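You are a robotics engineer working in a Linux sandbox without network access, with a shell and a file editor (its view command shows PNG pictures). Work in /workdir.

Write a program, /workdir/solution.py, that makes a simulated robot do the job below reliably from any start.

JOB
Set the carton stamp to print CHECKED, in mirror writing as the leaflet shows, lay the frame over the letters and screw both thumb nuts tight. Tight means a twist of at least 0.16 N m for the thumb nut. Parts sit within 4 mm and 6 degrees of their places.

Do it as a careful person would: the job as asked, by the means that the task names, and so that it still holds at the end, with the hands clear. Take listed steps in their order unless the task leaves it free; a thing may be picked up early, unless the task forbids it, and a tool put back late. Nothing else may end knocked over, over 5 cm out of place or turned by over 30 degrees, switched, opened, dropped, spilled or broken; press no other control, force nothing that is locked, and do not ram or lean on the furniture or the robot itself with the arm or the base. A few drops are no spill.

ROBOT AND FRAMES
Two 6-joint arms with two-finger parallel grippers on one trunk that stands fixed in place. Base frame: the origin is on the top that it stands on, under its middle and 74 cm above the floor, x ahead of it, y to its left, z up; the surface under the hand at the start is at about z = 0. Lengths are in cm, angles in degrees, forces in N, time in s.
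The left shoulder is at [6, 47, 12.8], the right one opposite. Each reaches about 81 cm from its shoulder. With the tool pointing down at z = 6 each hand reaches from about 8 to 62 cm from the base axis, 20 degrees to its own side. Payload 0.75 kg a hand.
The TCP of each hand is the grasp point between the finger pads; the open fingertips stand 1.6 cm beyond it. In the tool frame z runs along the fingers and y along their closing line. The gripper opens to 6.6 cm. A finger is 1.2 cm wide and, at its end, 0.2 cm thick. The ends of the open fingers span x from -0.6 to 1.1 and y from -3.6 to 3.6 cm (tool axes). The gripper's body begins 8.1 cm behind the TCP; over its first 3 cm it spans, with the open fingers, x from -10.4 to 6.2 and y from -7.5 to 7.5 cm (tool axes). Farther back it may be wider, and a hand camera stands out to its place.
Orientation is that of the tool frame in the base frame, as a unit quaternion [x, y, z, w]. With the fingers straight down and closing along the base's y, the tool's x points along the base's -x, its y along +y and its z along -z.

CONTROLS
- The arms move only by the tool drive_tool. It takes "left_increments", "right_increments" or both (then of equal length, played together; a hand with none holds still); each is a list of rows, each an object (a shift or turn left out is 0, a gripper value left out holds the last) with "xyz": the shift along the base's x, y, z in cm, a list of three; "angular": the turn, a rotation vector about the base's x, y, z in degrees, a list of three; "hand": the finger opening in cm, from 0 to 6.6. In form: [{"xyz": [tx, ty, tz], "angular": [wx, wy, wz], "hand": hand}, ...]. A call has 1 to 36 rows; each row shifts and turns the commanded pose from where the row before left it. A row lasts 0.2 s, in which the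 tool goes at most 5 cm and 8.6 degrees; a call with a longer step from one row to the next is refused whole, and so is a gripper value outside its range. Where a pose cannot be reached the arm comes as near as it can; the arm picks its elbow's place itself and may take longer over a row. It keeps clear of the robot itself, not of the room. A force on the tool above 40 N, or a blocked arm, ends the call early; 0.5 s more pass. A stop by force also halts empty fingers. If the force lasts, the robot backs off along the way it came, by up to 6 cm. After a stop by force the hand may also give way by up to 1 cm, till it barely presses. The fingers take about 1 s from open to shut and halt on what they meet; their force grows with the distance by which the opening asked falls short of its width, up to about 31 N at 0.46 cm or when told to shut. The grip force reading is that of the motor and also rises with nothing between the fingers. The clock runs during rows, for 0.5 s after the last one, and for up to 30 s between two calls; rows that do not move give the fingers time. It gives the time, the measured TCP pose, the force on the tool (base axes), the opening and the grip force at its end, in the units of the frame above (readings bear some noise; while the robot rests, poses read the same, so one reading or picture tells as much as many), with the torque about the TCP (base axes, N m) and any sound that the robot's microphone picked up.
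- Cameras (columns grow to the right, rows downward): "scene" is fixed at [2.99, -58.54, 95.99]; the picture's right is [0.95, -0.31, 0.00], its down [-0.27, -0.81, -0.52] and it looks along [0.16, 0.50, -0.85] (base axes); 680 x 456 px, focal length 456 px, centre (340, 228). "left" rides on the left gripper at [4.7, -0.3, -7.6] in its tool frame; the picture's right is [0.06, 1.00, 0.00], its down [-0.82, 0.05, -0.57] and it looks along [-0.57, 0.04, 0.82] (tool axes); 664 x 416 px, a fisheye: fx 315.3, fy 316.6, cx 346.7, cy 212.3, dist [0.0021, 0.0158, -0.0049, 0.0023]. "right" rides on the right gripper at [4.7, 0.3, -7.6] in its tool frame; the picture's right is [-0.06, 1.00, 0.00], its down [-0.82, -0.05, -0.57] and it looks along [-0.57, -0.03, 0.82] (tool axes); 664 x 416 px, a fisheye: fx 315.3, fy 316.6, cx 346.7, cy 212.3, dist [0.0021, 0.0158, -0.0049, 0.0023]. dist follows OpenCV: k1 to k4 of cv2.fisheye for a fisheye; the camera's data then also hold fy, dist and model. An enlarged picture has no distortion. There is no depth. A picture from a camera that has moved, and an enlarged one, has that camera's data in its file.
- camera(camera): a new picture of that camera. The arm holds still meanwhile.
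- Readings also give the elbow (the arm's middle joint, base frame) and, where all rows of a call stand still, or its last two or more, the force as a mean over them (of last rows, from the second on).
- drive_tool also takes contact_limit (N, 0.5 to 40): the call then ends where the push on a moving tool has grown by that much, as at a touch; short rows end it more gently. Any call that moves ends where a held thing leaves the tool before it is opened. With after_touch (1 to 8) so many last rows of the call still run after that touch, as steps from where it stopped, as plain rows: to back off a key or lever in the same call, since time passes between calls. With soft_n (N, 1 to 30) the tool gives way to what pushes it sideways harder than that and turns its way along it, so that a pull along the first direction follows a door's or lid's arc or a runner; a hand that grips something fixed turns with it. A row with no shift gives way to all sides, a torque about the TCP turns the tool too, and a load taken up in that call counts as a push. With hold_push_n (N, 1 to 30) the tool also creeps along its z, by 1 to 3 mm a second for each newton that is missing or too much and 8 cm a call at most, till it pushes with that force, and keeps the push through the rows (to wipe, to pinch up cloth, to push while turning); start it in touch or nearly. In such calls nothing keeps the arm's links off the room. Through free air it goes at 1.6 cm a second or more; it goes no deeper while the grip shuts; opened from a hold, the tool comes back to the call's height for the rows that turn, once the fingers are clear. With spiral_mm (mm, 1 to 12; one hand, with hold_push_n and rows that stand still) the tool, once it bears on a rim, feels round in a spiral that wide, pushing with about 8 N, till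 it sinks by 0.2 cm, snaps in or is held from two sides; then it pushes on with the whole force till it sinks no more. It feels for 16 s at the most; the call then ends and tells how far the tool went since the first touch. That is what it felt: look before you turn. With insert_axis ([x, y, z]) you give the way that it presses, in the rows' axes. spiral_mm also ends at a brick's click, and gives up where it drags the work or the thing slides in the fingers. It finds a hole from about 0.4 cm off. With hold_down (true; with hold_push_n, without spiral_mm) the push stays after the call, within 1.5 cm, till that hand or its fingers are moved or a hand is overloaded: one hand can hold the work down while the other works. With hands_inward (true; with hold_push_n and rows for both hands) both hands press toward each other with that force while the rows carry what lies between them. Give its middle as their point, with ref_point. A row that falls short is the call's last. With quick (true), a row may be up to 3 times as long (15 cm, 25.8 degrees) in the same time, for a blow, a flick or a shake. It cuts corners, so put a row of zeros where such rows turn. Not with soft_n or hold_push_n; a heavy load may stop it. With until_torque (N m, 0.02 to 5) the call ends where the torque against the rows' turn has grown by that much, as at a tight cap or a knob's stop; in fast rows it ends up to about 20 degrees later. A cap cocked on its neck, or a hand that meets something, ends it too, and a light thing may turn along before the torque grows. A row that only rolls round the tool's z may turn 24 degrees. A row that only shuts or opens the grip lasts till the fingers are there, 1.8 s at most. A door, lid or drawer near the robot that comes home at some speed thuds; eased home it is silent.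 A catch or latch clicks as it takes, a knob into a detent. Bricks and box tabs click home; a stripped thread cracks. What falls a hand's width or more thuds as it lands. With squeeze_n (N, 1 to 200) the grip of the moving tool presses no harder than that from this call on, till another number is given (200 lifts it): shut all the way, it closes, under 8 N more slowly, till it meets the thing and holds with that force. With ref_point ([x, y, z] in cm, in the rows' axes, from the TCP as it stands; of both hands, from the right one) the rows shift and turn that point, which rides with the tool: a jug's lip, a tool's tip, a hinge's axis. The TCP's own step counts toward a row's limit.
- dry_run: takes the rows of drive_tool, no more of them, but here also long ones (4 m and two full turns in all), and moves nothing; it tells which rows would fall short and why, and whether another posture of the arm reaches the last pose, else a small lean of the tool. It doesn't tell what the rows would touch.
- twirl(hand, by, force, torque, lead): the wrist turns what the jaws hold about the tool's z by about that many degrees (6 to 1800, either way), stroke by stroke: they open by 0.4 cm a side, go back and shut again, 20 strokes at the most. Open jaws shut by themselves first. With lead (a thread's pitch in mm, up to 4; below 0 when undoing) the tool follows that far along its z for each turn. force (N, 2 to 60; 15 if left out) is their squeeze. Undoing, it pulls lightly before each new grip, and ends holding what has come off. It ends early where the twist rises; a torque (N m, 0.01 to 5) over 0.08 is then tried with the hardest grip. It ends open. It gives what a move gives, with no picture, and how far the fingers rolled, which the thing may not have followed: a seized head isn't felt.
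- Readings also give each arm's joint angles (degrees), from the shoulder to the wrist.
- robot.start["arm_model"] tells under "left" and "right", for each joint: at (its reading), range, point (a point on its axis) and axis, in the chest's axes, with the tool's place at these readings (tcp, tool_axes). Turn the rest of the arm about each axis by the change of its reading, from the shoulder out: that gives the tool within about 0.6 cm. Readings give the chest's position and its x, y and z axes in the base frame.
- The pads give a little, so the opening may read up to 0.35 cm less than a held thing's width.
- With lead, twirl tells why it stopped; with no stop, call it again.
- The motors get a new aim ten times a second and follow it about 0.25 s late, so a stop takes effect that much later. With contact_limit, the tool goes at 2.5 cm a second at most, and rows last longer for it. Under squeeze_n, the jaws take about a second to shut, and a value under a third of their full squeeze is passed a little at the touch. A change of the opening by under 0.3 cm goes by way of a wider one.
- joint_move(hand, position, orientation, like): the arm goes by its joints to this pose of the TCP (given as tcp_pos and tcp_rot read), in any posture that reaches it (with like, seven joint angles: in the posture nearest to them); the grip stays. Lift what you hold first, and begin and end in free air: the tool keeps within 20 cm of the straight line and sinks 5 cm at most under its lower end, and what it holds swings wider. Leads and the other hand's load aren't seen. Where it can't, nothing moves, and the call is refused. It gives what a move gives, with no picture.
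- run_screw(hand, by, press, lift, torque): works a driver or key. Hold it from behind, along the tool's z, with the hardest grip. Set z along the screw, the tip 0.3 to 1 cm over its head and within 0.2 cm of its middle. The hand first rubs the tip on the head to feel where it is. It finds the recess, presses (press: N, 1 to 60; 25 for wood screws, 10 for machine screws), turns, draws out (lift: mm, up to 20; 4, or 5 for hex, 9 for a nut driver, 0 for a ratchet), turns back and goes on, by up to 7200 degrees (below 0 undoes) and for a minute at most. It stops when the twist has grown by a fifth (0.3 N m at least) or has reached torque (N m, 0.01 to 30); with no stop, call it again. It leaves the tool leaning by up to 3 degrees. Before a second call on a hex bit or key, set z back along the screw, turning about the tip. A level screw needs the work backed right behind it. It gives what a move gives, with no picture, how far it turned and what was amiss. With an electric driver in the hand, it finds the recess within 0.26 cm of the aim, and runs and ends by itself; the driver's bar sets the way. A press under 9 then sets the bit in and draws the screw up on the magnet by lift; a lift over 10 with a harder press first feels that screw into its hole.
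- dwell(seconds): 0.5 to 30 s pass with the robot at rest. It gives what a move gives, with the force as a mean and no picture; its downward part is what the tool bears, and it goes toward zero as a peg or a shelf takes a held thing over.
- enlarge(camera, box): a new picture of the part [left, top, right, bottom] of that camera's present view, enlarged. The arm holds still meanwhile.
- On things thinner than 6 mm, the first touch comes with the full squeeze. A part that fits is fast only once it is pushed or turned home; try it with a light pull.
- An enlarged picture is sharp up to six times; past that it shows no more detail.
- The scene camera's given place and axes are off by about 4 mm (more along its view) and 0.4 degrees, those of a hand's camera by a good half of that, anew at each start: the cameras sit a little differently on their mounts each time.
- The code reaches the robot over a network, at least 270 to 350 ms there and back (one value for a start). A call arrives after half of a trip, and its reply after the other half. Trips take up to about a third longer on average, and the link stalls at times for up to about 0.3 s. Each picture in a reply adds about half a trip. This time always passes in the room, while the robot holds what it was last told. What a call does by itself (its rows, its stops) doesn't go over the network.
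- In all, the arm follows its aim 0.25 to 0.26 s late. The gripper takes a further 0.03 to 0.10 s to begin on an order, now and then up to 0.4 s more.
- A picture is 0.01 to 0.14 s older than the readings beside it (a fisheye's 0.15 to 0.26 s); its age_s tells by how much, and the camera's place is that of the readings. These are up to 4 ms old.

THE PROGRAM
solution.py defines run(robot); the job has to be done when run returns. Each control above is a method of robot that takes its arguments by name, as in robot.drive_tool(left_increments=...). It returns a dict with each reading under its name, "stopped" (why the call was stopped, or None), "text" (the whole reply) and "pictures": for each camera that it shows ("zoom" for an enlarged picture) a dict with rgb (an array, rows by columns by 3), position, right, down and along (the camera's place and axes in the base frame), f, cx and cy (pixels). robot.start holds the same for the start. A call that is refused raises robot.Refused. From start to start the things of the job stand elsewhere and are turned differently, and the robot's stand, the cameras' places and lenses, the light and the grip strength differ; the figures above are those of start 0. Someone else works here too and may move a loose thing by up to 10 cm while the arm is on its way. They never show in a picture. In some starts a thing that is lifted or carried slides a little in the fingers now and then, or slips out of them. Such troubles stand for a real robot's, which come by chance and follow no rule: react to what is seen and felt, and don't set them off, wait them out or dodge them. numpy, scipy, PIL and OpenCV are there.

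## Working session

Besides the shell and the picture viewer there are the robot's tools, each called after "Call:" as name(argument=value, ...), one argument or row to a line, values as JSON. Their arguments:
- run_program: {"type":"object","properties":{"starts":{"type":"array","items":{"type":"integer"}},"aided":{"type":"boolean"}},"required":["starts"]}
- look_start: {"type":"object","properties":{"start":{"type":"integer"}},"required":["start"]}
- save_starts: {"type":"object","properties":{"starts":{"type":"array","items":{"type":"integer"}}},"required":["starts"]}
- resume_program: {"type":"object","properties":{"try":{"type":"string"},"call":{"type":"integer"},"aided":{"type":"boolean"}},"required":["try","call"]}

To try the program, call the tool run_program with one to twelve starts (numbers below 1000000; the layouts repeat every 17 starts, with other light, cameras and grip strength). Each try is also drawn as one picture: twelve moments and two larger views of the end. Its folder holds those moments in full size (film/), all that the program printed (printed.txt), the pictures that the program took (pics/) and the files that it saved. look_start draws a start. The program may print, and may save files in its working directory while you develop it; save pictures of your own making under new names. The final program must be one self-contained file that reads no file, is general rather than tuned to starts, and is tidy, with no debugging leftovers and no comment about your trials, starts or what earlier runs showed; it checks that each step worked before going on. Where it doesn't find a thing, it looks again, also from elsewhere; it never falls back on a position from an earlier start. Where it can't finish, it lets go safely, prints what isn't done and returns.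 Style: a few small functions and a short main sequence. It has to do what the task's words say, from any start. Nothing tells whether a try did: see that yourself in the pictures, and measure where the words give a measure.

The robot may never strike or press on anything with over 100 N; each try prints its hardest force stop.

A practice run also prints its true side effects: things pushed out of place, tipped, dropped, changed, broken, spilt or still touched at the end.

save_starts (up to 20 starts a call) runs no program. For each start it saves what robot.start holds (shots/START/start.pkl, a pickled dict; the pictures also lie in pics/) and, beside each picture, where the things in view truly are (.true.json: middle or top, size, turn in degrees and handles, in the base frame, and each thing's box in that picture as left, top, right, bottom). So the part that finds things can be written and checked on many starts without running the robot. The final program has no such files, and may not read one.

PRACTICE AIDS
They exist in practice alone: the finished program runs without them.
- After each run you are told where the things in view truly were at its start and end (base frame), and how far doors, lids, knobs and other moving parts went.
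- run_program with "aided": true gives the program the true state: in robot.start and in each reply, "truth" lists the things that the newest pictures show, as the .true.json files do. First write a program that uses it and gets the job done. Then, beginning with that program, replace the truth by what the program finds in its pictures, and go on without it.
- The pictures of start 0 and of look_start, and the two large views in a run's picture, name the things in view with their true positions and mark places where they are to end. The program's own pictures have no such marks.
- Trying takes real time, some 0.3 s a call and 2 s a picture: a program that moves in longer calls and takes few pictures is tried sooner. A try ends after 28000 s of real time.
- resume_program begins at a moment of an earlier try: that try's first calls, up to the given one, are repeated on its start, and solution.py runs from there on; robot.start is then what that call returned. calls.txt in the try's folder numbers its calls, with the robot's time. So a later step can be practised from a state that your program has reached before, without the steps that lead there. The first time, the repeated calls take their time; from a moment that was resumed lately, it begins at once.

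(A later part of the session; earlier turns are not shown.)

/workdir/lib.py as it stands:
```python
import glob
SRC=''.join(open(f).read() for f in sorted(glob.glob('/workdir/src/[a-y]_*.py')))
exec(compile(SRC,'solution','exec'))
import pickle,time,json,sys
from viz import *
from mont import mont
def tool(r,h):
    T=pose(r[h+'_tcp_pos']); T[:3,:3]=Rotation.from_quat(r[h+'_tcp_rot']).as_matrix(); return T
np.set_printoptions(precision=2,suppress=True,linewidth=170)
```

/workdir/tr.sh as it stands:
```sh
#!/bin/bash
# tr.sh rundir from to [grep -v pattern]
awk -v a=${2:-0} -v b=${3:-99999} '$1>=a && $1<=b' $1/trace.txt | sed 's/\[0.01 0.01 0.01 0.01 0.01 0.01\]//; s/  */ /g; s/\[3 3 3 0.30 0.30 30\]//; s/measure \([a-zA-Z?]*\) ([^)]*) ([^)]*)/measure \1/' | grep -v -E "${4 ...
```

```bash
cd /workdir; cat src/g_job.py; cat runs/031_start88/printed.txt | tail -40
```

```text
# ------------------------------------------------------------------ handling

TORQUE, THREAD_PITCH = 0.24, 0.1
NUT_HANDS = [pose(turn=(0, 0, yaw)) @ POINT_DOWN @ pose((0, 0, -1.45)) for yaw in range(0, 360, 5)]
# Where to aim (x, y on the stamp), one after another. The letters, which serve as landmarks, have some play along x.
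AIMS = ((0, 0), (-0.08, 0), (0.08, 0), (0, 0.07), (0, -0.07), (-0.18, 0), (0.14, 0), (-0.28, 0))


class Handler(Scene):
    """Finds loose things and gets them into a hand."""

    def find(self, shape, place):
        """What has fallen on the stamp, or else the handiest thing that is, or may turn out to be, of this shape."""
        def cost(thing):
            plan = Planner(self, thing, place).pick(thing.pose)
            return (plan.total if plan else 100) + 4 * (thing.shape is not shape)

        for stations in (*STATIONS[::-1], None):
            fallen = [thing for thing in self.loose if thing.at[2] > STAMP_TOP]
            things = fallen or [thing for thing in self.loose if thing.shape is shape] + self.doubtful(shape)
            if things:
                return min(things, key=cost)
            if stations:
                self.survey(stations)
        raise Trouble(f"no {shape.name} is to be seen within reach")

    def doubtful(self, shape):
        """Blocks that lie on their side, or whose letter was read from afar and is one too many."""
        count = collections.Counter(thing.shape for thing in self.loose + self.placed)
        return [thing for thing in self.loose if shape in LETTERS and thing.shape in LETTERS and not thing.sure
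                and (not upright(thing.pose) or count[thing.shape] > max(1, TYPE.count(thing.shape)))]

    def measure_held(self, arm, view):
        """See how the thing lies in the fingers; it may have slid or turned there."""
        shape, expected = arm.held.shape, view.tool @ arm.grip
        doubt = spread(0.08, 0.08, 0.2, 2, 2, 2) if shape is NUT else spread(0.3, 0.3, 0.3, 5, 5, 5)
        found = fit(view, shape, expected, expected, doubt, 0.5)
        if found.share < (0.6 if shape in LETTERS else 0.8):
            poses = [view.tool @ pose((0, 0, 1.25 + slide), (0, turn, 0)) @ pose((0, 0, -1.25)) @ arm.grip
                     for slide, turn in grid((0, 0.5), range(-40, 41, 4))]
            fits = [fit(view, shape, T, T, doubt, 0.5) for _, T in search([view], shape, poses, 0.8, 0.1)[:3]]
            found = max(found, *fits, key=lambda f: f.share - 0.08 * (f is not found))
        if found.share < 0.35:
            raise Trouble(f"the {shape.name} does not lie in the fingers as it should")
        arm.grip = inv(view.tool) @ found.pose

    def approach(self, thing, place):
        """Bring a hand to where it can see the thing well and go straight in; gives the plan for that."""
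        for attempt in range(4):
            planner, T = Planner(self, thing, place), thing.pose
            plan = planner.proven_pick(T) or attempt == 0 and planner.proven_pick(T := raised(T, 3))
            if not plan:
                break
            plan.arm.open(plan.grip.opening)
            plan.arm.travel(backed(T @ plan.grip.hand, LOOK_BACK), settle=0.8)
            self.inspect(plan.arm, thing)
            planner = Planner(self, thing, place)
            cost = planner.cost(plan, thing.pose)
            still_best = cost < np.inf and not planner.pick(thing.pose, cost - 1.5 - 4 * attempt)
            if still_best and plan.arm.reaches(thing.pose @ plan.grip.hand):
                return plan
        self.loose.remove(thing)
        raise Trouble(f"the {thing.shape.name} is out of reach")

    def pick(self, thing, plan):
        arm, hand = plan.arm, plan.grip.hand
        planned = thing.pose @ hand
        arm.move(backed(planned, 2.8), 0.15)
        self.inspect(arm, thing)
        if (abs(gap(planned, thing.pose @ hand)) > (2.5, 2.5, 2.5, 30, 30, 30)).any():
            raise Trouble(f"the {thing.shape.name} lies otherwise than it seemed")
        arm.move(thing.pose @ hand, 0.1)
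        arm.close()
        if thing.shape in LETTERS and arm.opening > 3.3:
            arm.open(plan.grip.opening)
            arm.move(backed(thing.pose @ hand, 0.4), 0.1)
            arm.close()
        if not 1.0 < arm.opening < 5.35:
            arm.open(plan.grip.opening)
            raise Trouble(f"the fingers have missed the {thing.shape.name}")
        if thing.shape is FRAME and not self.frame_rests:
            self.frame_rests = equivalents(FRAME, thing.pose)
        self.loose.remove(thing)
        for view in self.views:
            view.hide(thing.hull(0.8), fill=1)
        arm.held, arm.grip = thing, inv(arm.tool) @ thing.pose
        arm.grip[1, 3] = inv(hand)[1, 3]
        arm.glide(raised(arm.reading, 4), step=1.5)
        self.measure_held(arm, arm.look(apply(arm.tool @ arm.grip, 1.4 * thing.shape.corners)))

    def reach_rest(self, arm, planner, opening):
        """Carry the held thing to over a resting place that is within reach and still bare; gives that rest."""
        shape, spots = planner.shape, planner.spots(arm)
        while rest := planner.rest(arm, opening, spots):
            at = rest[1][:3, 3] * [1, 1, 0]
            if shape is FRAME or arm.reaches(rest[0] @ inv(arm.grip)):
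                arm.travel(raised(rest[0], 10) @ inv(arm.grip), settle=0)
                view = arm.look()
                view.hide(apply(view.tool @ arm.grip, 1.3 * shape.corners))
                if shape is FRAME or bare([view], at, 1):
                    return rest
                spots = [spot for spot in spots if norm(spot - at) > 1]
        raise Trouble(f"there is no room to set the {shape.name} down")

    def set_down(self, arm, place):
        thing, opening = arm.held, min(arm.opening + 1.6, 6.6)
        held, settled = self.reach_rest(arm, Planner(self, thing, place), opening)
        arm.move(raised(held, 1.2) @ inv(arm.grip), 0.3)
        arm.press(2, 14)
        thing.pose, thing.sure = settled.copy(), False
        thing.pose[:2, 3] = (arm.tool @ arm.grip)[:2, 3]
        self.loose.append(thing)
        arm.open(opening)
        arm.glide(backed(arm.reading, 5), step=2)

    def fetch(self, shape, place):
        """Get such a thing into a hand that can put it into its place."""
        for _ in range(6):
            thing = self.find(shape, place)
            plan = self.approach(thing, place)
            if thing.shape is shape or thing.at[2] > STAMP_TOP or not upright(thing.pose):
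                self.pick(thing, plan)
                if plan.direct and thing.shape is shape:
                    return plan.arm
                self.set_down(plan.arm, place)
        raise Trouble(f"no good grip on the {shape.name}")

    def recover(self, place):
        """Free the hand after a mishap, and look for what may have fallen or been moved."""
        arm, at = self.busy, self.busy.tool[:3, 3]
        if arm.held:
            return self.set_down(arm, place)
        arm.open(max(arm.opening, 4.2))
        arm.glide(arm.leaned(backed(arm.reading, 4)), step=2)
        self.look_around(at * [1, 1, 0])


class Job(Handler):
    """Puts the things together on the stamp. Places are poses relative to the stamp."""

    def anchor(self, view):
        for reach in (1.0, 2.0):
            if self.sight_stamp(view, reach):
                return
            self.alignment.loosen(view.arm)
        raise Trouble("the stamp is not seen where it should be")

    def observe(self, arm):
        """Measure the held thing and the stamp in one picture; gives the thing's pose on the stamp."""
        shape = arm.held.shape
        view = arm.look(apply(arm.tool, grid((-13 if shape is FRAME else -6, 4), (-3.3, 3.3), [2.5])))
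        view.screen = self.landmark, self.stamp
        self.measure_held(arm, view)
        view.screen = None
        for part in shape.parts:
            view.hide(apply(view.tool @ arm.grip, part))
        self.anchor(view)
        return inv(self.stamp) @ arm.tool @ arm.grip

    def hand_at(self, arm, place):
        tool = self.stamp @ place @ inv(arm.grip)
        if arm.strain(tool) == np.inf or norm(tipping(tool[:3, 2], -UP)) > {FRAME: 30, NUT: 24}.get(arm.held.shape, 18):
            raise Trouble(f"the {arm.held.shape.name} has turned too far in the fingers")
        return tool

    def bring(self, shape, place, rim, seated, aside=0.0):
        """Fetch a thing and lower it into its place, till it is off by less than seated (x, y, z).

        It has to pass a rim at that height over its place, and does so this far aside along the stamp."""
        arm = self.fetch(shape, place)
        places = equivalents(shape, place)
        place = places[easiest(arm, inv(arm.grip), [self.stamp @ T for T in places])[1]]
        clear = 0.7 * (aside > 0)
        arm.travel(self.hand_at(arm, pose((clear, 0, rim + 3)) @ place))
        for x, y in AIMS:
            shifts = (clear, 0, rim + 1.3), (aside + x, y, rim + 0.4), (aside + x, y, -0.3)
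            for shift, step in zip(shifts, (0.45, 0.25, 0.25)):
                self.observe(arm)
                arm.sink(self.hand_at(arm, pose(shift) @ place), step)
            miss = gap(place, self.observe(arm))
            if (np.r_[abs(miss[:2]), miss[2]] < seated).all():
                return arm, place
            arm.move(self.hand_at(arm, pose((aside, 0, rim + 2.2)) @ place), 0.4)
        raise Trouble(f"the {shape.name} does not go into its place")

    def let_go(self, arm, opening, rise):
        thing = arm.held
        thing.pose = inv(self.stamp) @ arm.tool @ arm.grip
        arm.open(opening)
        arm.glide(raised(arm.reading, rise), step=2)
        return thing

    def check(self, arm, thing, place, limits):
        """Measure a thing on the stamp. If it is further from its place than the limits, it counts as loose again."""
        shape, expected = thing.shape, self.stamp @ place
        view = arm.look(apply(expected, grid((-12, 12) if shape is FRAME else (-4.5, 4.5), (-3.5, 3.5), [0])))
        own = HandView(arm, view.lens, view.reading)
        self.placed = [other for other in self.placed if other is not thing]
        for part in shape.parts:
            view.hide(apply(self.stamp @ thing.pose, part))
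        self.anchor(view)
        own.refresh().screen = self.landmark, self.stamp
        doubt = spread(0.1, 0.1, 0.5, 2, 2, 2) if shape is NUT else spread(0.4, 0.3, 0.3, 3, 3, 3)
        fits = [fit(own, shape, self.stamp @ T, self.stamp @ place, doubt, 0.5) for T in (place, thing.pose)]
        found = max(fits, key=lambda found: found.share)
        thing.pose = inv(self.stamp) @ found.pose
        if found.share < 0.5 or (abs(gap(place, thing.pose)) > limits).any():
            found = self.identify(own, Thing(shape, found.pose))
            self.loose += [Thing(shape, found.pose)] * int(found.share > 0.55)
            raise Trouble(f"the {shape.name} does not sit in its place")
        self.placed.append(thing)

    def set_letter(self, shape, place):
        room = CHANNEL_END - place[0, 3] - shape.half[0]
        arm, place = self.bring(shape, place, CHANNEL_DEPTH, (3, 0.5, 0.22), aside=min(0.6, room / 2))
        for _ in range(3 * int(room > 1)):
            arm.press(3, 14, -self.stamp[:3, 0])
            if self.observe(arm)[0, 3] < place[0, 3] + 0.15:
                break
        self.check(arm, self.let_go(arm, 5.0, 5), place, (0.6, 0.25, 0.27, 7.5, 7.5, 5))

    def lay_frame(self, shape, place):
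        """A frame that isn't on the table is first looked for in its place, as it may have dropped there."""
        limits = 0.35, 0.25, 0.3, 4, 1.5, 2
        if not any(thing.shape is shape and thing.at[2] < STAMP_TOP - 1 for thing in self.loose):
            self.loose = [thing for thing in self.loose if thing.shape is not shape]
            arm, lookouts = self.busy, [raised(T, 9) for T in equivalents(shape, self.stamp @ place)]
            arm.travel(arm.leaned(lookouts[easiest(arm, POINT_DOWN, lookouts)[1]] @ POINT_DOWN))
            with contextlib.suppress(Trouble):
                return self.check(arm, Thing(shape, place), place, limits)
        arm, place = self.bring(shape, place, 1.8, (0.6, 0.5, 0.8), aside=-0.04)
        self.check(arm, self.let_go(arm, 6.6, 8), place, limits)

    def nut_on(self, place):
        """The nut that already sits on this stud, if there is one."""
        for thing in [thing for thing in self.loose if thing.shape is NUT]:
            T = inv(self.stamp) @ thing.pose
            if norm(gap(place, T)[:2]) < 0.7 and T[2, 2] > 0.98:
                self.loose.remove(thing)
                return Thing(NUT, pose(place[:3, 3] + 0.6 * UP))
        return next((thing for thing in self.placed if thing.shape is NUT and norm(thing.at - place[:3, 3]) < 3), None)

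    def screw_nut(self, shape, place):
        """Set the nut on its stud, run it down stroke by stroke, measuring its height before each, and tighten it."""
        nut = self.nut_on(place) or self.let_go(self.bring(shape, place, 1.1, (0.6, 0.6, 0.83))[0], 3.8, 2)
        stretch = {arm: arm.posture(self.stamp @ place @ NUT_HANDS[0])[0] for arm in self.arms}
        arm = self.use(min(self.arms, key=lambda arm: max(stretch[arm], 54) - 0.5 * (arm is self.busy)))
        heights, seated = [], False
        while len(heights) < 20 and sum(height < 0.2 for height in heights) < 7:
            heights.append(self.reach_nut(arm, nut, place, roll=60 if seated else 145))
            if not seated:
                seated = self.run_down(arm, pressing=heights[-1] > 0.35)
            elif heights[-1] > 0.25 or not self.tighten(arm):
                seated = False
            else:
                arm.open(3.8)
                return arm.glide(raised(arm.reading, 4))
        self.placed.remove(nut)
        self.loose.append(Thing(NUT, self.stamp @ nut.pose @ OVERTURNED))
        raise Trouble("the nut does not get tight and may be upside down")

    def reach_nut(self, arm, nut, place, roll):
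        """Put the open fingers about the nut, the wrist wound back to that roll; gives its height over its place."""
        hand = min(NUT_HANDS, key=lambda hand: abs(arm.posture(arm.as_read(self.stamp @ place @ hand))[2] - roll))
        arm.open(3.8)
        arm.travel(self.stamp @ pose(nut.at + UP * 0.7) @ hand, settle=0.3, level=True)
        self.check(arm, nut, place, (0.6, 0.6, 0.9, 8, 8, 180))
        arm.sink(self.stamp @ pose(nut.at) @ hand, 0.2)
        return nut.at[2] - place[2, 3]

    def run_down(self, arm, pressing):
        """One stroke with a light grip, pressing while the thread has yet to take; tells if the nut has stopped."""
        arm.close(12)
        if pressing:
            arm.press(1.5, 5)
        push = {"hold_push_n": 1.5} if pressing else {}
        return bool(arm.roll(288, 8, THREAD_PITCH, until_torque=0.08, **push))

    def tighten(self, arm):
        """Turn on in small steps with the full grip; tells whether the twist has reached TORQUE."""
        arm.close()
        slack = arm.twist
        for _ in range(25):
            arm.roll(4, 2)
            if min(arm.twist, arm.twist - slack) > TORQUE:
                return True
        return False

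    def persist(self, step, shape, place):
        """Try a step again and again, freeing the hand after each mishap."""
        for attempt in range(16):
            try:
                if attempt:
                    self.recover(place)
                step(shape, place)
                return True
            except (Trouble, self.robot.Refused) as trouble:
                print(f"At the {shape.name}: {trouble}.")
        return False

    def retire(self):
        """Set down what is still held and take the hand out of the way."""
        arm = self.busy
        for action in (lambda: arm.held and self.set_down(arm, pose()), lambda: arm.open(arm.opening + 1.6),
                       lambda: self.use(None)):
            with contextlib.suppress(Trouble, self.robot.Refused):
                action()


def run(robot):
    job = Job(robot)
    steps = [(job.set_letter, block, place) for block, place in zip(TYPE, LETTER_PLACES)]
    steps += [(job.lay_frame, FRAME, FRAME_PLACE)] + [(job.screw_nut, NUT, place) for place in NUT_PLACES]
    if job.take_stock():
        while steps and job.persist(*steps[0]):
            steps.pop(0)
    job.retire()
    print("Not done: " + ", ".join(shape.name for _, shape, _ in steps) if steps else "Done.")
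At the frame: the frame has turned too far in the fingers.
At the nut: no nut is to be seen within reach.
At the nut: no nut is to be seen within reach.
At the nut: no nut is to be seen within reach.
At the nut: no nut is to be seen within reach.
At the nut: no nut is to be seen within reach.
At the nut: no nut is to be seen within reach.
At the nut: no nut is to be seen within reach.
At the nut: no nut is to be seen within reach.
At the nut: no nut is to be seen within reach.
At the nut: no nut is to be seen within reach.
At the nut: no nut is to be seen within reach.
At the nut: no nut is to be seen within reach.
At the nut: no nut is to be seen within reach.
At the nut: no nut is to be seen within reach.
At the nut: no nut is to be seen within reach.
At the nut: no nut is to be seen within reach.
Not done: nut
calls 1681 pics 536 sim 2650 real 3171 cpu 158 troubles 17
```

```bash
cd /workdir; head -60 runs/031_start88/trace.txt | cut -c1-260; cat tt.sh vw.py calls.py; cat replay.py
```

```text
  28   34.2   measure   stamp (20.85 -11.20 9.10 y-90.0 t0.0) [0.02 0.02 0.02 0.10 0.10 0.10] 1.50 = (20.67 -11.09 9.10 y-89.8 t0.0) #14 sh0.98 e [ 0.   -0.   -0.1   0.5   0.26  0.01]
  28   34.2   measure   stamp (20.67 -11.09 9.10 y-89.8 t0.0) [0.02 0.02 0.02 0.10 0.10 0.10] 3 = (20.62 -11.10 9.10 y-89.8 t0.0) #14 sh0.98 e [ 0.   -0.   -0.11  0.49  0.38  0.01]
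  28   34.2   measure   stamp (20.62 -11.10 9.10 y-89.8 t0.0) [0.02 0.02 0.02 0.10 0.10 0.10] 3 = None #14 sh0.00 e [ 0.   -0.   -0.1   0.57  0.21  0.01]
  28   34.2   measure   stamp (20.62 -11.10 9.10 y-89.8 t0.0) [0.02 0.02 0.02 0.10 0.10 0.10] 3 = (20.32 -11.05 9.10 y-90.4 t0.0) #14 sh0.81 e [-0.03  0.02 -0.08  1.14  0.61 -0.58]
  28   34.2   measure   stamp (20.32 -11.05 9.10 y-90.4 t0.0) [0.02 0.02 0.02 0.10 0.10 0.10] 3 = (20.58 -10.68 9.10 y-89.8 t0.0) #14 sh0.97 e [-0.2   0.09  0.11  1.39  0.71  0.02]
  28   34.2   measure   stamp (20.58 -10.69 9.10 y-89.8 t0.0) [0.02 0.02 0.02 0.10 0.10 0.10] 3 = (20.45 -10.48 9.08 y-89.7 t0.0) #28 sh0.81 e [ 0.08 -0.26 -0.13  0.02 -1.43  2.3 ]
  28   34.2   measure   stamp (20.47 -10.45 9.10 y-89.7 t0.0) [0.02 0.02 0.02 0.10 0.10 0.10] 3 = None #28 sh0.00 e [ 0.15 -0.21 -0.12  0.45 -1.33  2.26]
  28   34.2   measure   stamp (20.47 -10.45 9.10 y-89.7 t0.0) [0.02 0.02 0.02 0.10 0.10 0.10] 3 = None #14 sh0.00 e [ 0.11  0.34  0.02  1.3  -0.6   0.09]
  28   34.2   measure   stamp (20.47 -10.45 9.10 y-89.7 t0.0) [0.02 0.02 0.02 0.10 0.10 0.10] 3 = (20.47 -10.33 9.09 y-89.6 t0.0) #14 sh0.94 e [-0.44  0.23  0.04  0.96  1.94  0.34]
  28   34.2   measure   stamp (20.47 -10.33 9.10 y-89.6 t0.0) [0.02 0.02 0.02 0.10 0.10 0.10] 3 = (20.31 -10.29 9.12 y-89.4 t0.0) #28 sh0.98 e [ 0.25 -0.28 -0.07  0.37 -0.28  2.54]
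  28   34.2   measure   stamp (20.31 -10.28 9.10 y-89.4 t0.0) [0.02 0.02 0.02 0.10 0.10 0.10] 3 = (20.40 -10.17 9.10 y-89.7 t0.0) #28 sh0.56 e [0.24 0.   0.   0.77 0.14 2.05]
  28   34.2   measure   stamp (20.40 -10.17 9.10 y-89.7 t0.0) [0.02 0.02 0.02 0.10 0.10 0.10] 3 = None #28 sh0.00 e [0.18 0.05 0.01 0.67 0.31 1.99]
  28   34.2   measure   stamp (20.40 -10.17 9.10 y-89.7 t0.0) [0.02 0.02 0.02 0.10 0.10 0.10] 3 = (20.38 -10.14 9.10 y-89.6 t0.0) #28 sh0.85 e [ 0.23 -0.3   0.05  0.03 -0.94  2.91]
  28   34.2   recognise  [ 25.17 -42.35   1.9 ] frame 0.80 <bound method Scene.plausible of <<run_path>.Job object at 0x7f7c1d6c9fd0>> = frame(24.48 -43.25 1.52 y54.3 t1.3) sh0.94 bl0.94 seen0.89 #14
  28   34.2   read_letter  [34.23 11.1   2.7 ] = K(33.25 10.41 1.31 y-22.6 t2.4) sh0.50 bl0.54 seen0.11 #28
  28   34.2   read_letter  [33.07 11.17  2.7 ] = E(33.03 10.73 1.18 y64.1 t1.2) sh0.88 bl0.78 seen1.00 #28
  28   34.2   read_letter  [26.61 25.81  2.7 ] = D(26.50 25.88 1.52 y-52.6 t1.6) sh0.95 bl0.93 seen1.00 #28
  28   34.2   read_letter  [26.43 11.53  2.7 ] = A(26.48 11.46 1.59 y-90.8 t0.6) sh0.92 bl0.87 seen1.00 #28
  28   34.2   read_letter  [29.37 -7.2   2.7 ] = E(29.63 -6.91 1.21 y-124.9 t2.4) sh0.77 bl0.54 seen1.00 #14
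  28   34.2   read_letter  [29.29 -7.42  2.7 ] = E(29.58 -7.12 1.24 y-132.2 t0.2) sh0.80 bl0.61 seen1.00 #14
  28   34.2   read_letter  [29.2  -7.24  2.7 ] = E(29.49 -7.10 1.20 y-130.6 t0.4) sh0.85 bl0.67 seen1.00 #28
  28   34.2   read_letter  [32.4   2.15  2.7 ] = H(32.49 2.05 1.24 y15.7 t0.7) sh0.89 bl0.81 seen1.00 #28
  28   34.2   read_letter  [4.19 7.44 2.7 ] = C(4.33 7.56 1.30 y-162.2 t1.3) sh0.90 bl0.87 seen1.00 #28
  28   34.2   read_letter  [18.33 39.09  2.7 ] = C(18.18 39.11 1.22 y38.3 t0.2) sh0.92 bl0.87 seen1.00 #28
  28   34.2   read_letter  [ 8.96 -1.52  2.7 ] = K(8.74 -1.62 1.34 y6.4 t0.2) sh0.72 bl0.58 seen1.00 #14
  28   34.2   read_letter  [ 9.02 -1.63  2.7 ] = K(8.74 -1.51 1.36 y-1.0 t1.1) sh0.78 bl0.64 seen0.71 #28
  28   34.2   read_letter  [ 9.04 -1.63  2.7 ] = K(9.69 -1.88 1.29 y154.3 t1.9) sh0.00 bl0.21 seen0.75 #14
  28   34.2   read_letter  [19.42  3.36  2.7 ] = C(19.56 4.16 1.33 y175.3 t0.4) sh0.00 bl0.31 seen1.00 #28
  28   34.2   read_letter  [ 18.73 -22.95   2.7 ] = C(19.31 -23.26 1.35 y81.9 t1.0) sh0.00 bl0.41 seen1.00 #14
  28   34.2   read_letter  [ 4.19 -4.4   2.7 ] = A(3.96 -4.62 1.29 y-19.7 t1.3) sh0.00 bl0.35 seen1.00 #28
  28   34.2   read_letter  [16.99  1.17 11.8 ] = E(18.18 0.97 10.44 y-177.4 t0.9) sh0.00 bl0.01 seen1.00 #28
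  28   34.2   read_letter  [ 17.31 -22.1   11.8 ] = A(16.76 -22.14 10.43 y67.9 t1.0) sh0.00 bl0.41 seen1.00 #14
  28   34.2   recognise  [  9.72 -32.54   0.8 ] nut 0 <bound method Scene.plausible of <<run_path>.Job object at 0x7f7c1d6c9fd0>> = nut(9.79 -32.61 0.44 y99.9 t2.0) sh0.93 bl0.00 seen1.00 #14
  28   34.2   survey  [[22 6 0] [37 9 0] [45 24 0] [30 24 0] [15 22 0] [1 22 0]] = True frame(24.48 -43.25 1.52 y54.3 t1.3) E(33.03 10.73 1.18 y64.1 t1.2) D(26.50 25.88 1.52 y-52.6 t1.6) A(26.48 11.46 1.59 y-90.8 t0.6) E(29.49 -7.10 1.20 y-130.6 t0.4) H(32.49 
  28   34.2 > set_letter  D (-5.56 0.00 0.75 y0.0 t0.0)
  28   34.2 > find  D (-5.56 0.00 0.75 y0.0 t0.0)
  28   34.2 < find  = D(26.50 25.88 1.52 y-52.6 t1.6) 
  28   34.2 > approach  D(26.50 25.88 1.52 y-52.6 t1.6) (-5.56 0.00 0.75 y0.0 t0.0)
  29   34.2   reaches left (26.68 25.69 2.77 y127.4 t178.4) = True 
  32   47.7   move left (26.72 25.88 9.77 y127.4 t178.4) 0.80 = None n1 miss [-0.22  0.05 -0.32  0.23  0.07 -0.07] F [0.4, 0.5, 1.3]
  33   47.7   read_letter  [26.5  25.88  2.87] = D(26.38 25.94 1.66 y-52.4 t0.5) sh0.94 bl0.93 seen1.00 #33
  33   47.7   measure   D (26.38 25.94 1.67 y-52.4 t0.0) [3 3 3 0.30 0.30 30] = (26.33 25.99 1.68 y-52.3 t0.0) #33 sh0.97 e [ 0.14 -0.02  0.03  1.02  0.44  1.79]
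  33   47.7   inspect  left D(26.50 25.88 1.52 y-52.6 t1.6) = None #33
  34   47.7   reaches left (26.50 25.76 2.93 y127.7 t180.0) = True 
  34   47.7 < approach  = Pick(0.79 left hand(0.28 0.00 1.25 y180.0 t180.0) True) 
  35   50.1   move left (26.50 25.76 5.73 y127.7 t180.0) 0.15 = None n1 miss [-0.05  0.01  0.04  0.1   0.09  0.19] F [0.7, 0.2, 0.6]
  36   50.1   measure   D (26.37 25.99 1.68 y-52.5 t0.0) [3 3 3 0.30 0.30 30] = (26.36 26.00 1.67 y-52.5 t0.0) #36 sh0.95 e [ 0.12 -0.02  0.02  1.17  0.61  1.72]
  36   50.1   inspect  left D(26.33 25.99 1.68 y-52.3 t0.0) = None #36
  38   53.5   move left (26.53 25.78 2.92 y127.5 t180.0) 0.10 = None n2 miss [ 0.02  0.06  0.1  -0.11  0.04  0.06] F [0.3, 0.7, 1.2]
  39   54.9   close left = None w 2.67
  41   56.3   measure_held  left  = None #41 sh0.88 grip [ 0.26  0.01  1.15 -0.02 -0.44 -0.1 ]
  44   63.6   move left (20.33 -5.56 14.60 y90.3 t179.6) 0.50 = None n1 miss [-0.01  0.06 -0.04  0.28 -0.22  0.2 ] F [-1.5, 4.9, -1.0]
  45   63.6   measure_held  left  = None #45 sh0.88 grip [ 0.26  0.02  1.18 -0.2  -0.51 -0.05]
  45   63.6   measure   stamp (20.38 -10.14 9.10 y-89.6 t0.0) [0.02 0.02 0.02 0.10 0.10 0.10] 1.00 = (20.21 -10.19 9.10 y-89.6 t0.0) #45 sh0.94 e [ 0.32  0.05  0.24  0.13 -0.56  2.19]
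  45   63.6   observe  left = (-4.94 0.33 4.56 y-0.2 t0.9) [-4.94  0.33  4.56 -0.05 -0.87 -0.23]
  49   68.1   sink left (20.17 -5.60 12.93 y90.3 t179.5) 0.45 = None n4 miss [ 0.03  0.02  0.49 -0.44 -0.06 -0.23] F [1.1, -2.7, 1.0]
  50   68.1   measure_held  left  = None #50 sh0.77 grip [ 0.25  0.02  1.19 -0.28 -0.37 -0.19]
  50   68.1   measure   stamp (20.21 -10.19 9.10 y-89.6 t0.0) [0.02 0.02 0.02 0.10 0.10 0.10] 1.00 = (20.24 -10.16 9.10 y-89.6 t0.0) #50 sh0.91 e [ 0.28  0.05  0.25 -0.08 -0.96  2.22]
  50   68.1   observe  left = (-4.81 -0.09 2.14 y0.4 t0.6) [-4.81 -0.09  2.14  0.43  0.36  0.4 ]
  51   69.6   sink left (20.19 -5.47 12.04 y90.2 t179.5) 0.25 = None n1 miss [ 0.18  0.07 -0.09 -0.52  0.26 -0.07] F [0.7, -3.0, -0.2]
#!/bin/bash
./tr.sh $1 ${2:-28} ${3:-9999} "measure|move|read_letter|sink|observe|reaches|> find|recover|> approach|> lay|roll|> screw|press|close|< set_|> set_l|< lay${4:+|$4}" 400 | sed 's/<bound method.*>> //; s/<function.*> //; s/([^)]*) \[[^]]*\] = None//; s/= None//' | cut -c1-190
# vw.py rundir cols scale call call ... : pictures with the fits made on them
from lib import *
start,log,FITS=pickle.load(open(sys.argv[1]+'/log.pkl','rb'))
SH={**BLOCKS,'nut':NUT,'frame':FRAME,'stamp':stamp_shape(),'word':stamp_shape(7)}
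def picture(n):
    p=dict(list(log[n-1][2]['pictures'].values())[0]); p['rgb']=cv2.imdecode(p['rgb'],1); return p
ims=[]; sc=float(sys.argv[3])
for a in sys.argv[4:]:
    n=int(a.rstrip('r')); p=picture(n); fs=[f for f in FITS if f[0]==n]
    im=np.clip(p['rgb']*1.25,0,255).astype(np.uint8); im=cv2.resize(im,None,fx=sc,fy=sc,interpolation=cv2.INTER_AREA); t=str(n)
    for f in ([] if a.endswith('r') else fs[-6:]):
        P,N,C=(stamp_shape(*f[13]) if len(f)>13 and f[13] else SH[f[1]]).outline(f[3],f[2][:3,3],creases=f[1]!='stamp')
        for u in (project(p,f[2],P)+.5)*sc-.5:
            if abs(u).max()<3000: cv2.circle(im,(int(u[0]*16),int(u[1]*16)),12,(255,0,0) if f[1] not in('stamp','word') else (0,255,0),-1,cv2.LINE_AA,4)
        t+=' %s %.2f/%.2f'%(f[1],f[4],f[5])
    ims.append(label(im,t))
mont(ims,'/workdir/v/a.png',int(sys.argv[2]))
import sys,pickle,numpy as np
np.set_printoptions(precision=2,suppress=True,linewidth=200)
st,log,F=pickle.load(open(sys.argv[1]+'/log.pkl','rb')); side=sys.argv[4] if sys.argv[4:] else 'right'
for c in range(int(sys.argv[2]),int(sys.argv[3])+1):
    n,kw,r=log[c-1]; rows=kw.get(side+'_increments',[])
    s=np.sum([q.get('xyz',[0,0,0]) for q in rows]or[[0,0,0]],0); a=np.sum([q.get('angular',[0,0,0]) for q in rows]or[[0,0,0]],0)
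    h=[q['hand'] for q in rows if 'hand' in q]
    print(c,n[:5],len(rows),s if s.any() else '',a.round(1) if a.any() else '',h or '',{k:v for k,v in kw.items() if 'incr' not in k and k not in('box','camera','insert_axis')} or '','->',r.get('time_s',''),r.get(side+'_tcp_pos',''),r.get(side+'_contact_force',''),r.get(side+'_grip_width',''),r.get('stopped') or '', np.array(list(r['pictures'].values())[0]['position']) if n in('enlarge','camera') else '')
import sys,pickle,cv2,numpy as np,time
cv2.setNumThreads(1)
d=sys.argv[1]; old=len(sys.argv)>2
start,log,_=pickle.load(open(d+'/log.pkl','rb'))
G={'__name__':'x'}; exec(compile(open('/tmp/final_try.py').read(),'sol','exec'),G)
def flat(x):
    if isinstance(x,dict): return [v for k in sorted(x) for v in [k]+flat(x[k])]
    if isinstance(x,(list,tuple,np.ndarray)): return [v for y in x for v in flat(y)]
    return [x]
class Diff(BaseException): pass
class R:
    class Refused(Exception): pass
    def __init__(s): s.start=start; s.k=0; s.worst=0
    def __getattr__(s,name):
        def call(**kw):
            n,k,r=log[s.k]; s.k+=1
            a,b=flat(kw),flat(k)
            if n!=name or len(a)!=len(b): raise Diff(s.k,name,n,kw,k)
            for u,v in zip(a,b):
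                if isinstance(u,str):
                    if u!=v: raise Diff(s.k,kw,k)
                else:
                    s.worst=max(s.worst,abs(u-v))
                    if abs(u-v)>0.02: raise Diff(s.k,u,v,name)
            r=dict(r)
            if r.get('pictures'): r['pictures']={c:dict(p,rgb=cv2.imdecode(p['rgb'],1)) for c,p in r['pictures'].items()}
            return r
        return call
if old:
    S=G['Scene']; i0=S.__init__; u0=S.use
    def init(s,r): i0(s,r); s.busy=s.arms[0]
    S.__init__=init
r=R(); t=time.time()
try: G['run'](r)
except Diff as e: print('DIFF',str(e)[:600])
print(d,r.k,len(log),'worst',r.worst,'%.0f s'%(time.time()-t))
```

View /workdir/runs/031_start88/film.png

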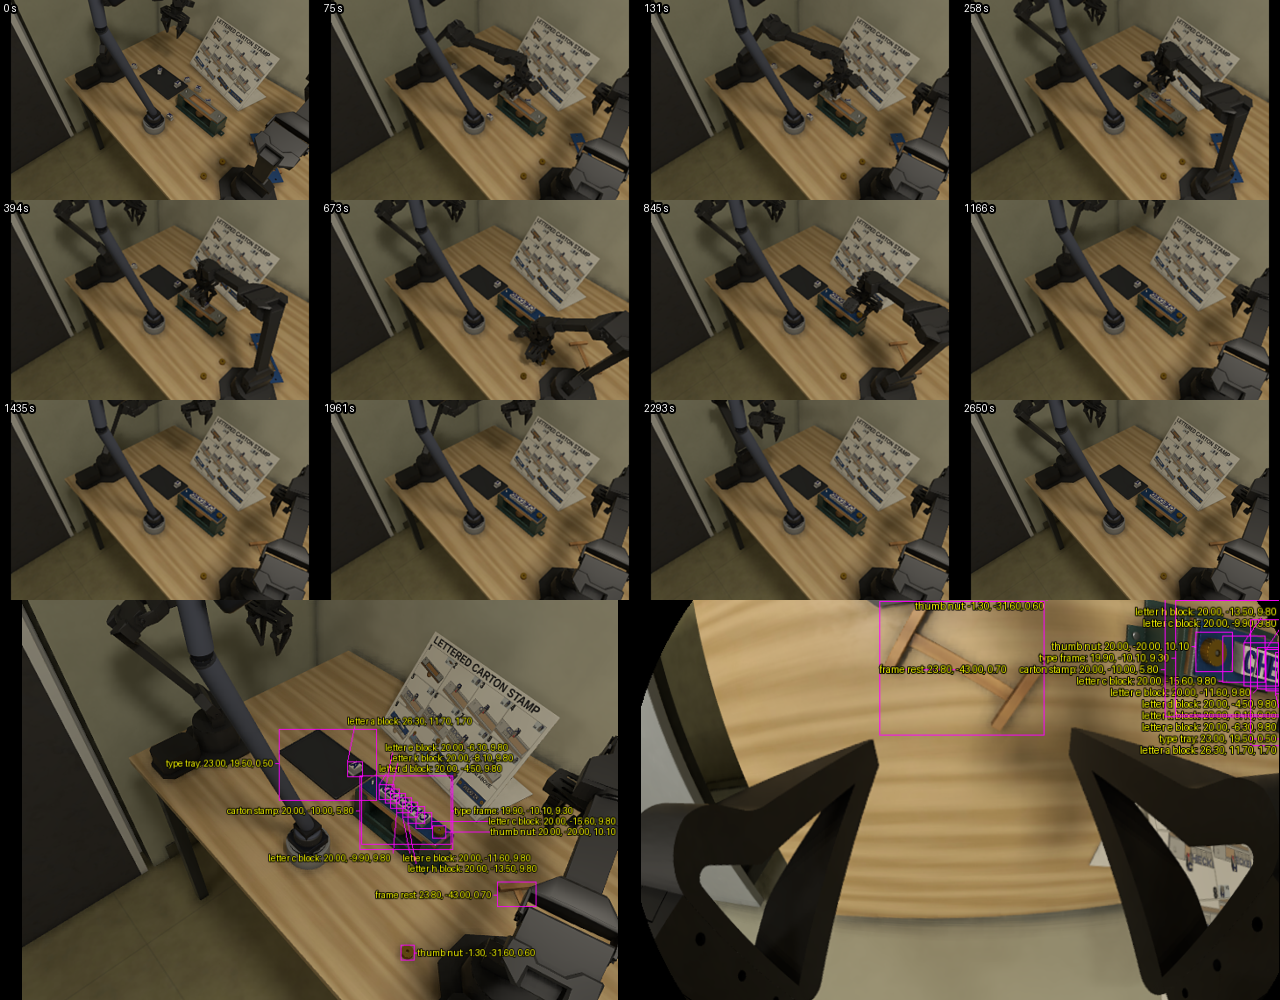

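```bash
cd /workdir; head -30 runs/031_start88/calls.txt | cut -c1-100; cat lib.py; cat src/c_view.py
```

```text
1 0.9 s drive_tool
2 2.9 s drive_tool
3 5.9 s drive_tool
4 6.2 s camera
5 8.0 s drive_tool
6 8.3 s camera
7 10.3 s drive_tool
8 10.6 s camera
9 12.4 s drive_tool
10 12.7 s camera
11 14.5 s drive_tool
12 14.8 s camera
13 16.7 s drive_tool
14 17.0 s camera
15 18.4 s drive_tool
16 20.8 s drive_tool
17 23.6 s drive_tool
18 23.9 s camera
19 25.7 s drive_tool
20 25.9 s camera
21 27.9 s drive_tool
22 28.2 s camera
23 30.0 s drive_tool
24 30.3 s camera
25 32.1 s drive_tool
26 32.4 s camera
27 34.2 s drive_tool
28 34.5 s camera
29 41.9 s dry_run
30 43.5 s drive_tool
import glob
SRC=''.join(open(f).read() for f in sorted(glob.glob('/workdir/src/[a-y]_*.py')))
exec(compile(SRC,'solution','exec'))
import pickle,time,json,sys
from viz import *
from mont import mont
def tool(r,h):
    T=pose(r[h+'_tcp_pos']); T[:3,:3]=Rotation.from_quat(r[h+'_tcp_rot']).as_matrix(); return T
np.set_printoptions(precision=2,suppress=True,linewidth=170)
# ------------------------------------------------------------------ pictures

# share: how much of the visible outline lies on edges; blue: the same for its blue part; seen: how much is in view.
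Fit = collections.namedtuple("Fit", "shape pose covariance share blue seen")
NO_FIT = Fit(None, None, None, 0, 0, 0)


def ramp(value, zero, one):
    return np.clip((value - zero) / (one - zero), 0, 1)


def camera_pose(picture):
    T = pose(picture["position"])
    T[:3, :3] = Rotation.from_matrix(np.stack([picture[k] for k in ("right", "down", "along")], 1)).as_matrix()
    return T


def project(lens, camera, points):
    x, y, z = np.moveaxis(np.float32(apply(inv(camera), points)), -1, 0)
    if lens.get("model") == "fisheye":
        r = np.hypot(x, y) + 1e-9
        angle = np.arctan2(r, z)
        scale = angle * np.polyval([*lens["dist"][::-1], 1], np.minimum(angle * angle, 2)) / r
    else:
        scale = 1 / np.maximum(z, 0.5)
    columns, rows = x * scale * lens["f"] + lens["cx"], y * scale * lens.get("fy", lens["f"]) + lens["cy"]
    return np.float32(np.stack([columns - 0.5, rows - 0.5], -1))


def tones(rgb):
    """How much redder than blue each pixel is, and how bright."""
    smooth = cv2.GaussianBlur(rgb.astype(np.float32), (0, 0), 0.8) + 4
    return np.log(smooth[..., 0] / smooth[..., 2]), smooth.mean(-1)


def table_tone(rgb):
    warmth, light = tones(rgb)
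    lit = light > 0.6 * np.percentile(light, 85)
    wood = lit & (abs(warmth - np.percentile(warmth[lit], 80)) < 0.15)
    return np.median(warmth[wood]), np.median(light[wood])


class View:
    """A picture split into the things' colours, and the pose of its camera. Hidden pixels are NaN."""

    def __init__(self, picture, camera, table):
        self.lens, self.camera, self.screen = picture, camera, None
        warmth, light = tones(picture["rgb"])
        warmth, light = warmth - table[0], light / table[1]
        pale, gold = ramp(warmth, -0.08, -0.36), ramp(warmth, 0.35, 0.8)
        blue, shade = ramp(warmth, -0.52, -1.0) * ramp(light, 0.03, 0.06), -np.log(light + 0.2)
        white, wood = pale * ramp(light, 0.2, 0.7), (1 - pale - gold) * ramp(light, 0.2, 0.35)
        self.maps = np.float32([blue, white, gold, wood, shade, shade, warmth])

    @property
    def eye(self):
        return self.camera[:3, 3]

    def project(self, points):
        return project(self.lens, self.camera, points)

    def hide(self, points, fill=np.nan):
        mask = np.zeros(self.maps.shape[1:], np.uint8)
        cv2.fillConvexPoly(mask, cv2.convexHull(np.int32(self.project(points))), 1)
        self.maps[:, mask > 0] = fill

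    def outline(self, shape, T, **options):
        """The shape's outline, but for what lies behind the screen, a (shape, pose) in the foreground."""
        points, normals, colours = shape.outline(T, self.eye, **options)
        if self.screen is None:
            return points, normals, colours
        rays = points[:, None] + np.arange(0.15, 4, 0.15)[:, None] * unit(self.eye - points)[:, None]
        seen = (self.screen[0].colour_at(apply(inv(self.screen[1]), rays)) < 0).all(1)
        return points[seen], normals[seen], colours[seen]

    def read(self, points, colours):
        """The share of its colour at each row of points."""
        pixels, values = self.project(points), np.zeros(points.shape[:2], np.float32)
        for colour in set(colours):
            rows = colours == colour
            values[rows] = cv2.remap(self.maps[colour], pixels[rows], None, cv2.INTER_LINEAR, borderValue=np.nan)
        return values


def search(views, shape, poses, reach, step):
    """Slide each pose over the table; gives (contrast along the outline, pose) at the best shift of each."""
    shifts = grid(*[np.arange(-reach, reach + step / 2, step)] * 2, [0])
    found = []
    for T in poses:
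        total, seen, count = 0, 0, 0
        for view in views:
            points, normals, colours = view.outline(shape, T, most=400 if shape.name == "stamp" else 150)
            inner, outer = (view.read((points + side * 0.7 * step * normals)[:, None] + shifts, colours)
                            for side in (-1, 1))
            contrast = inner - outer
            total, seen, count = total + np.nansum(contrast, 0), seen + np.isfinite(contrast).sum(0), len(points)
        score = total / (0.6 * seen + 0.4 * np.maximum(seen, min(count, 150)) + 1e-6)
        found.append((score.max(), pose(shifts[score.argmax()]) @ T))
    return sorted(found, key=lambda f: -f[0])


def edge_offsets(view, points, normals, colours, reach):
    """How far outside each point its colour ends, a pixel's size there, and the edge's strength (NaN if hidden)."""
    pixel = norm(points - view.eye, axis=1) / view.lens["f"]
    step = np.maximum(reach / 10, 0.6 * pixel)
    ticks = np.arange(-12.5, 13)
    profile = view.read(points[:, None] + (ticks * step[:, None])[..., None] * normals[:, None], colours)
    fall = np.nan_to_num(profile[:, :-1] - profile[:, 1:])
    fall = np.where((colours >= CREASE)[:, None], abs(fall), fall.clip(0))
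    windows = np.lib.stride_tricks.sliding_window_view(fall, 5, 1)
    best = (windows @ [1, 2, 3, 2, 1] * np.exp(-(np.arange(-10, 11) / 11) ** 2)).argmax(1)
    window = windows[np.arange(len(points)), best]
    offsets = (best - 10 + window @ np.arange(-2, 3) / (window.sum(1) + 1e-6)) * step
    return offsets, pixel, window.sum(1) + 0 * profile[:, 9:17].sum(1)


def fit(view, shape, start, expected, doubt, reach):
    """Pull the shape's outline onto the picture's edges, against the covariance doubt of the expected pose."""
    T, prior = start, inv(doubt)
    for k, band in enumerate(reach * np.array([1, 0.7, 0.5, 0.4, 0.35, 0.3, 0.25, 0.15])):
        points, normals, colours = view.outline(shape, T, creases=k > 2 and shape.name != "stamp")
        if k <= 2 and shape in LETTERS and (colours == BLUE).sum() > 60:
            points, normals, colours = (a[colours == BLUE] for a in (points, normals, colours))
        offsets, pixel, strength = edge_offsets(view, points, normals, colours, band)
        seen, noise = np.isfinite(strength), shape.slop + 0.8 * pixel
        trust = np.nan_to_num(ramp(strength, 0.08, 0.35)) * 30 / max(seen.sum(), 30)
        slopes = np.c_[normals, np.radians(np.cross(points - T[:3, 3], normals))]
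        motion, error = np.zeros(6), gap(T, expected)
        for width in (0.6, 0.3, 0.2, 0.15):
            misses = (offsets - slopes @ motion) / np.maximum(width * band, noise)
            weights = trust / (1 + misses ** 2) ** 1.5 / noise ** 2
            covariance = inv(prior + slopes.T * weights @ slopes)
            motion = covariance @ (prior @ error + slopes.T * weights @ offsets)
        T = nudge(T, motion)
    met = (strength > 0.12) & (abs(offsets) < 2 * noise)
    share, blue = ((met & part).sum() / ((seen & part).sum() + 10) for part in (True, colours == BLUE))
    return Fit(shape, T, covariance, share, blue, seen.mean())


def locate(view, shape, expected, doubt, reach):
    """Fit the shape where it is expected and, if that isn't convincing, at the likeliest place within reach."""
    found = fit(view, shape, expected, expected, doubt, 0.3)
    if found.share < 0.9 and reach:
        _, start = search([view], shape, yawed(expected, reach * np.arange(-2, 3)), reach, reach / 7)[0]
        other = fit(view, shape, start, expected, doubt, 0.3 + 0.2 * reach)
        if other.share - 0.03 > found.share:
            return other
    return found
```

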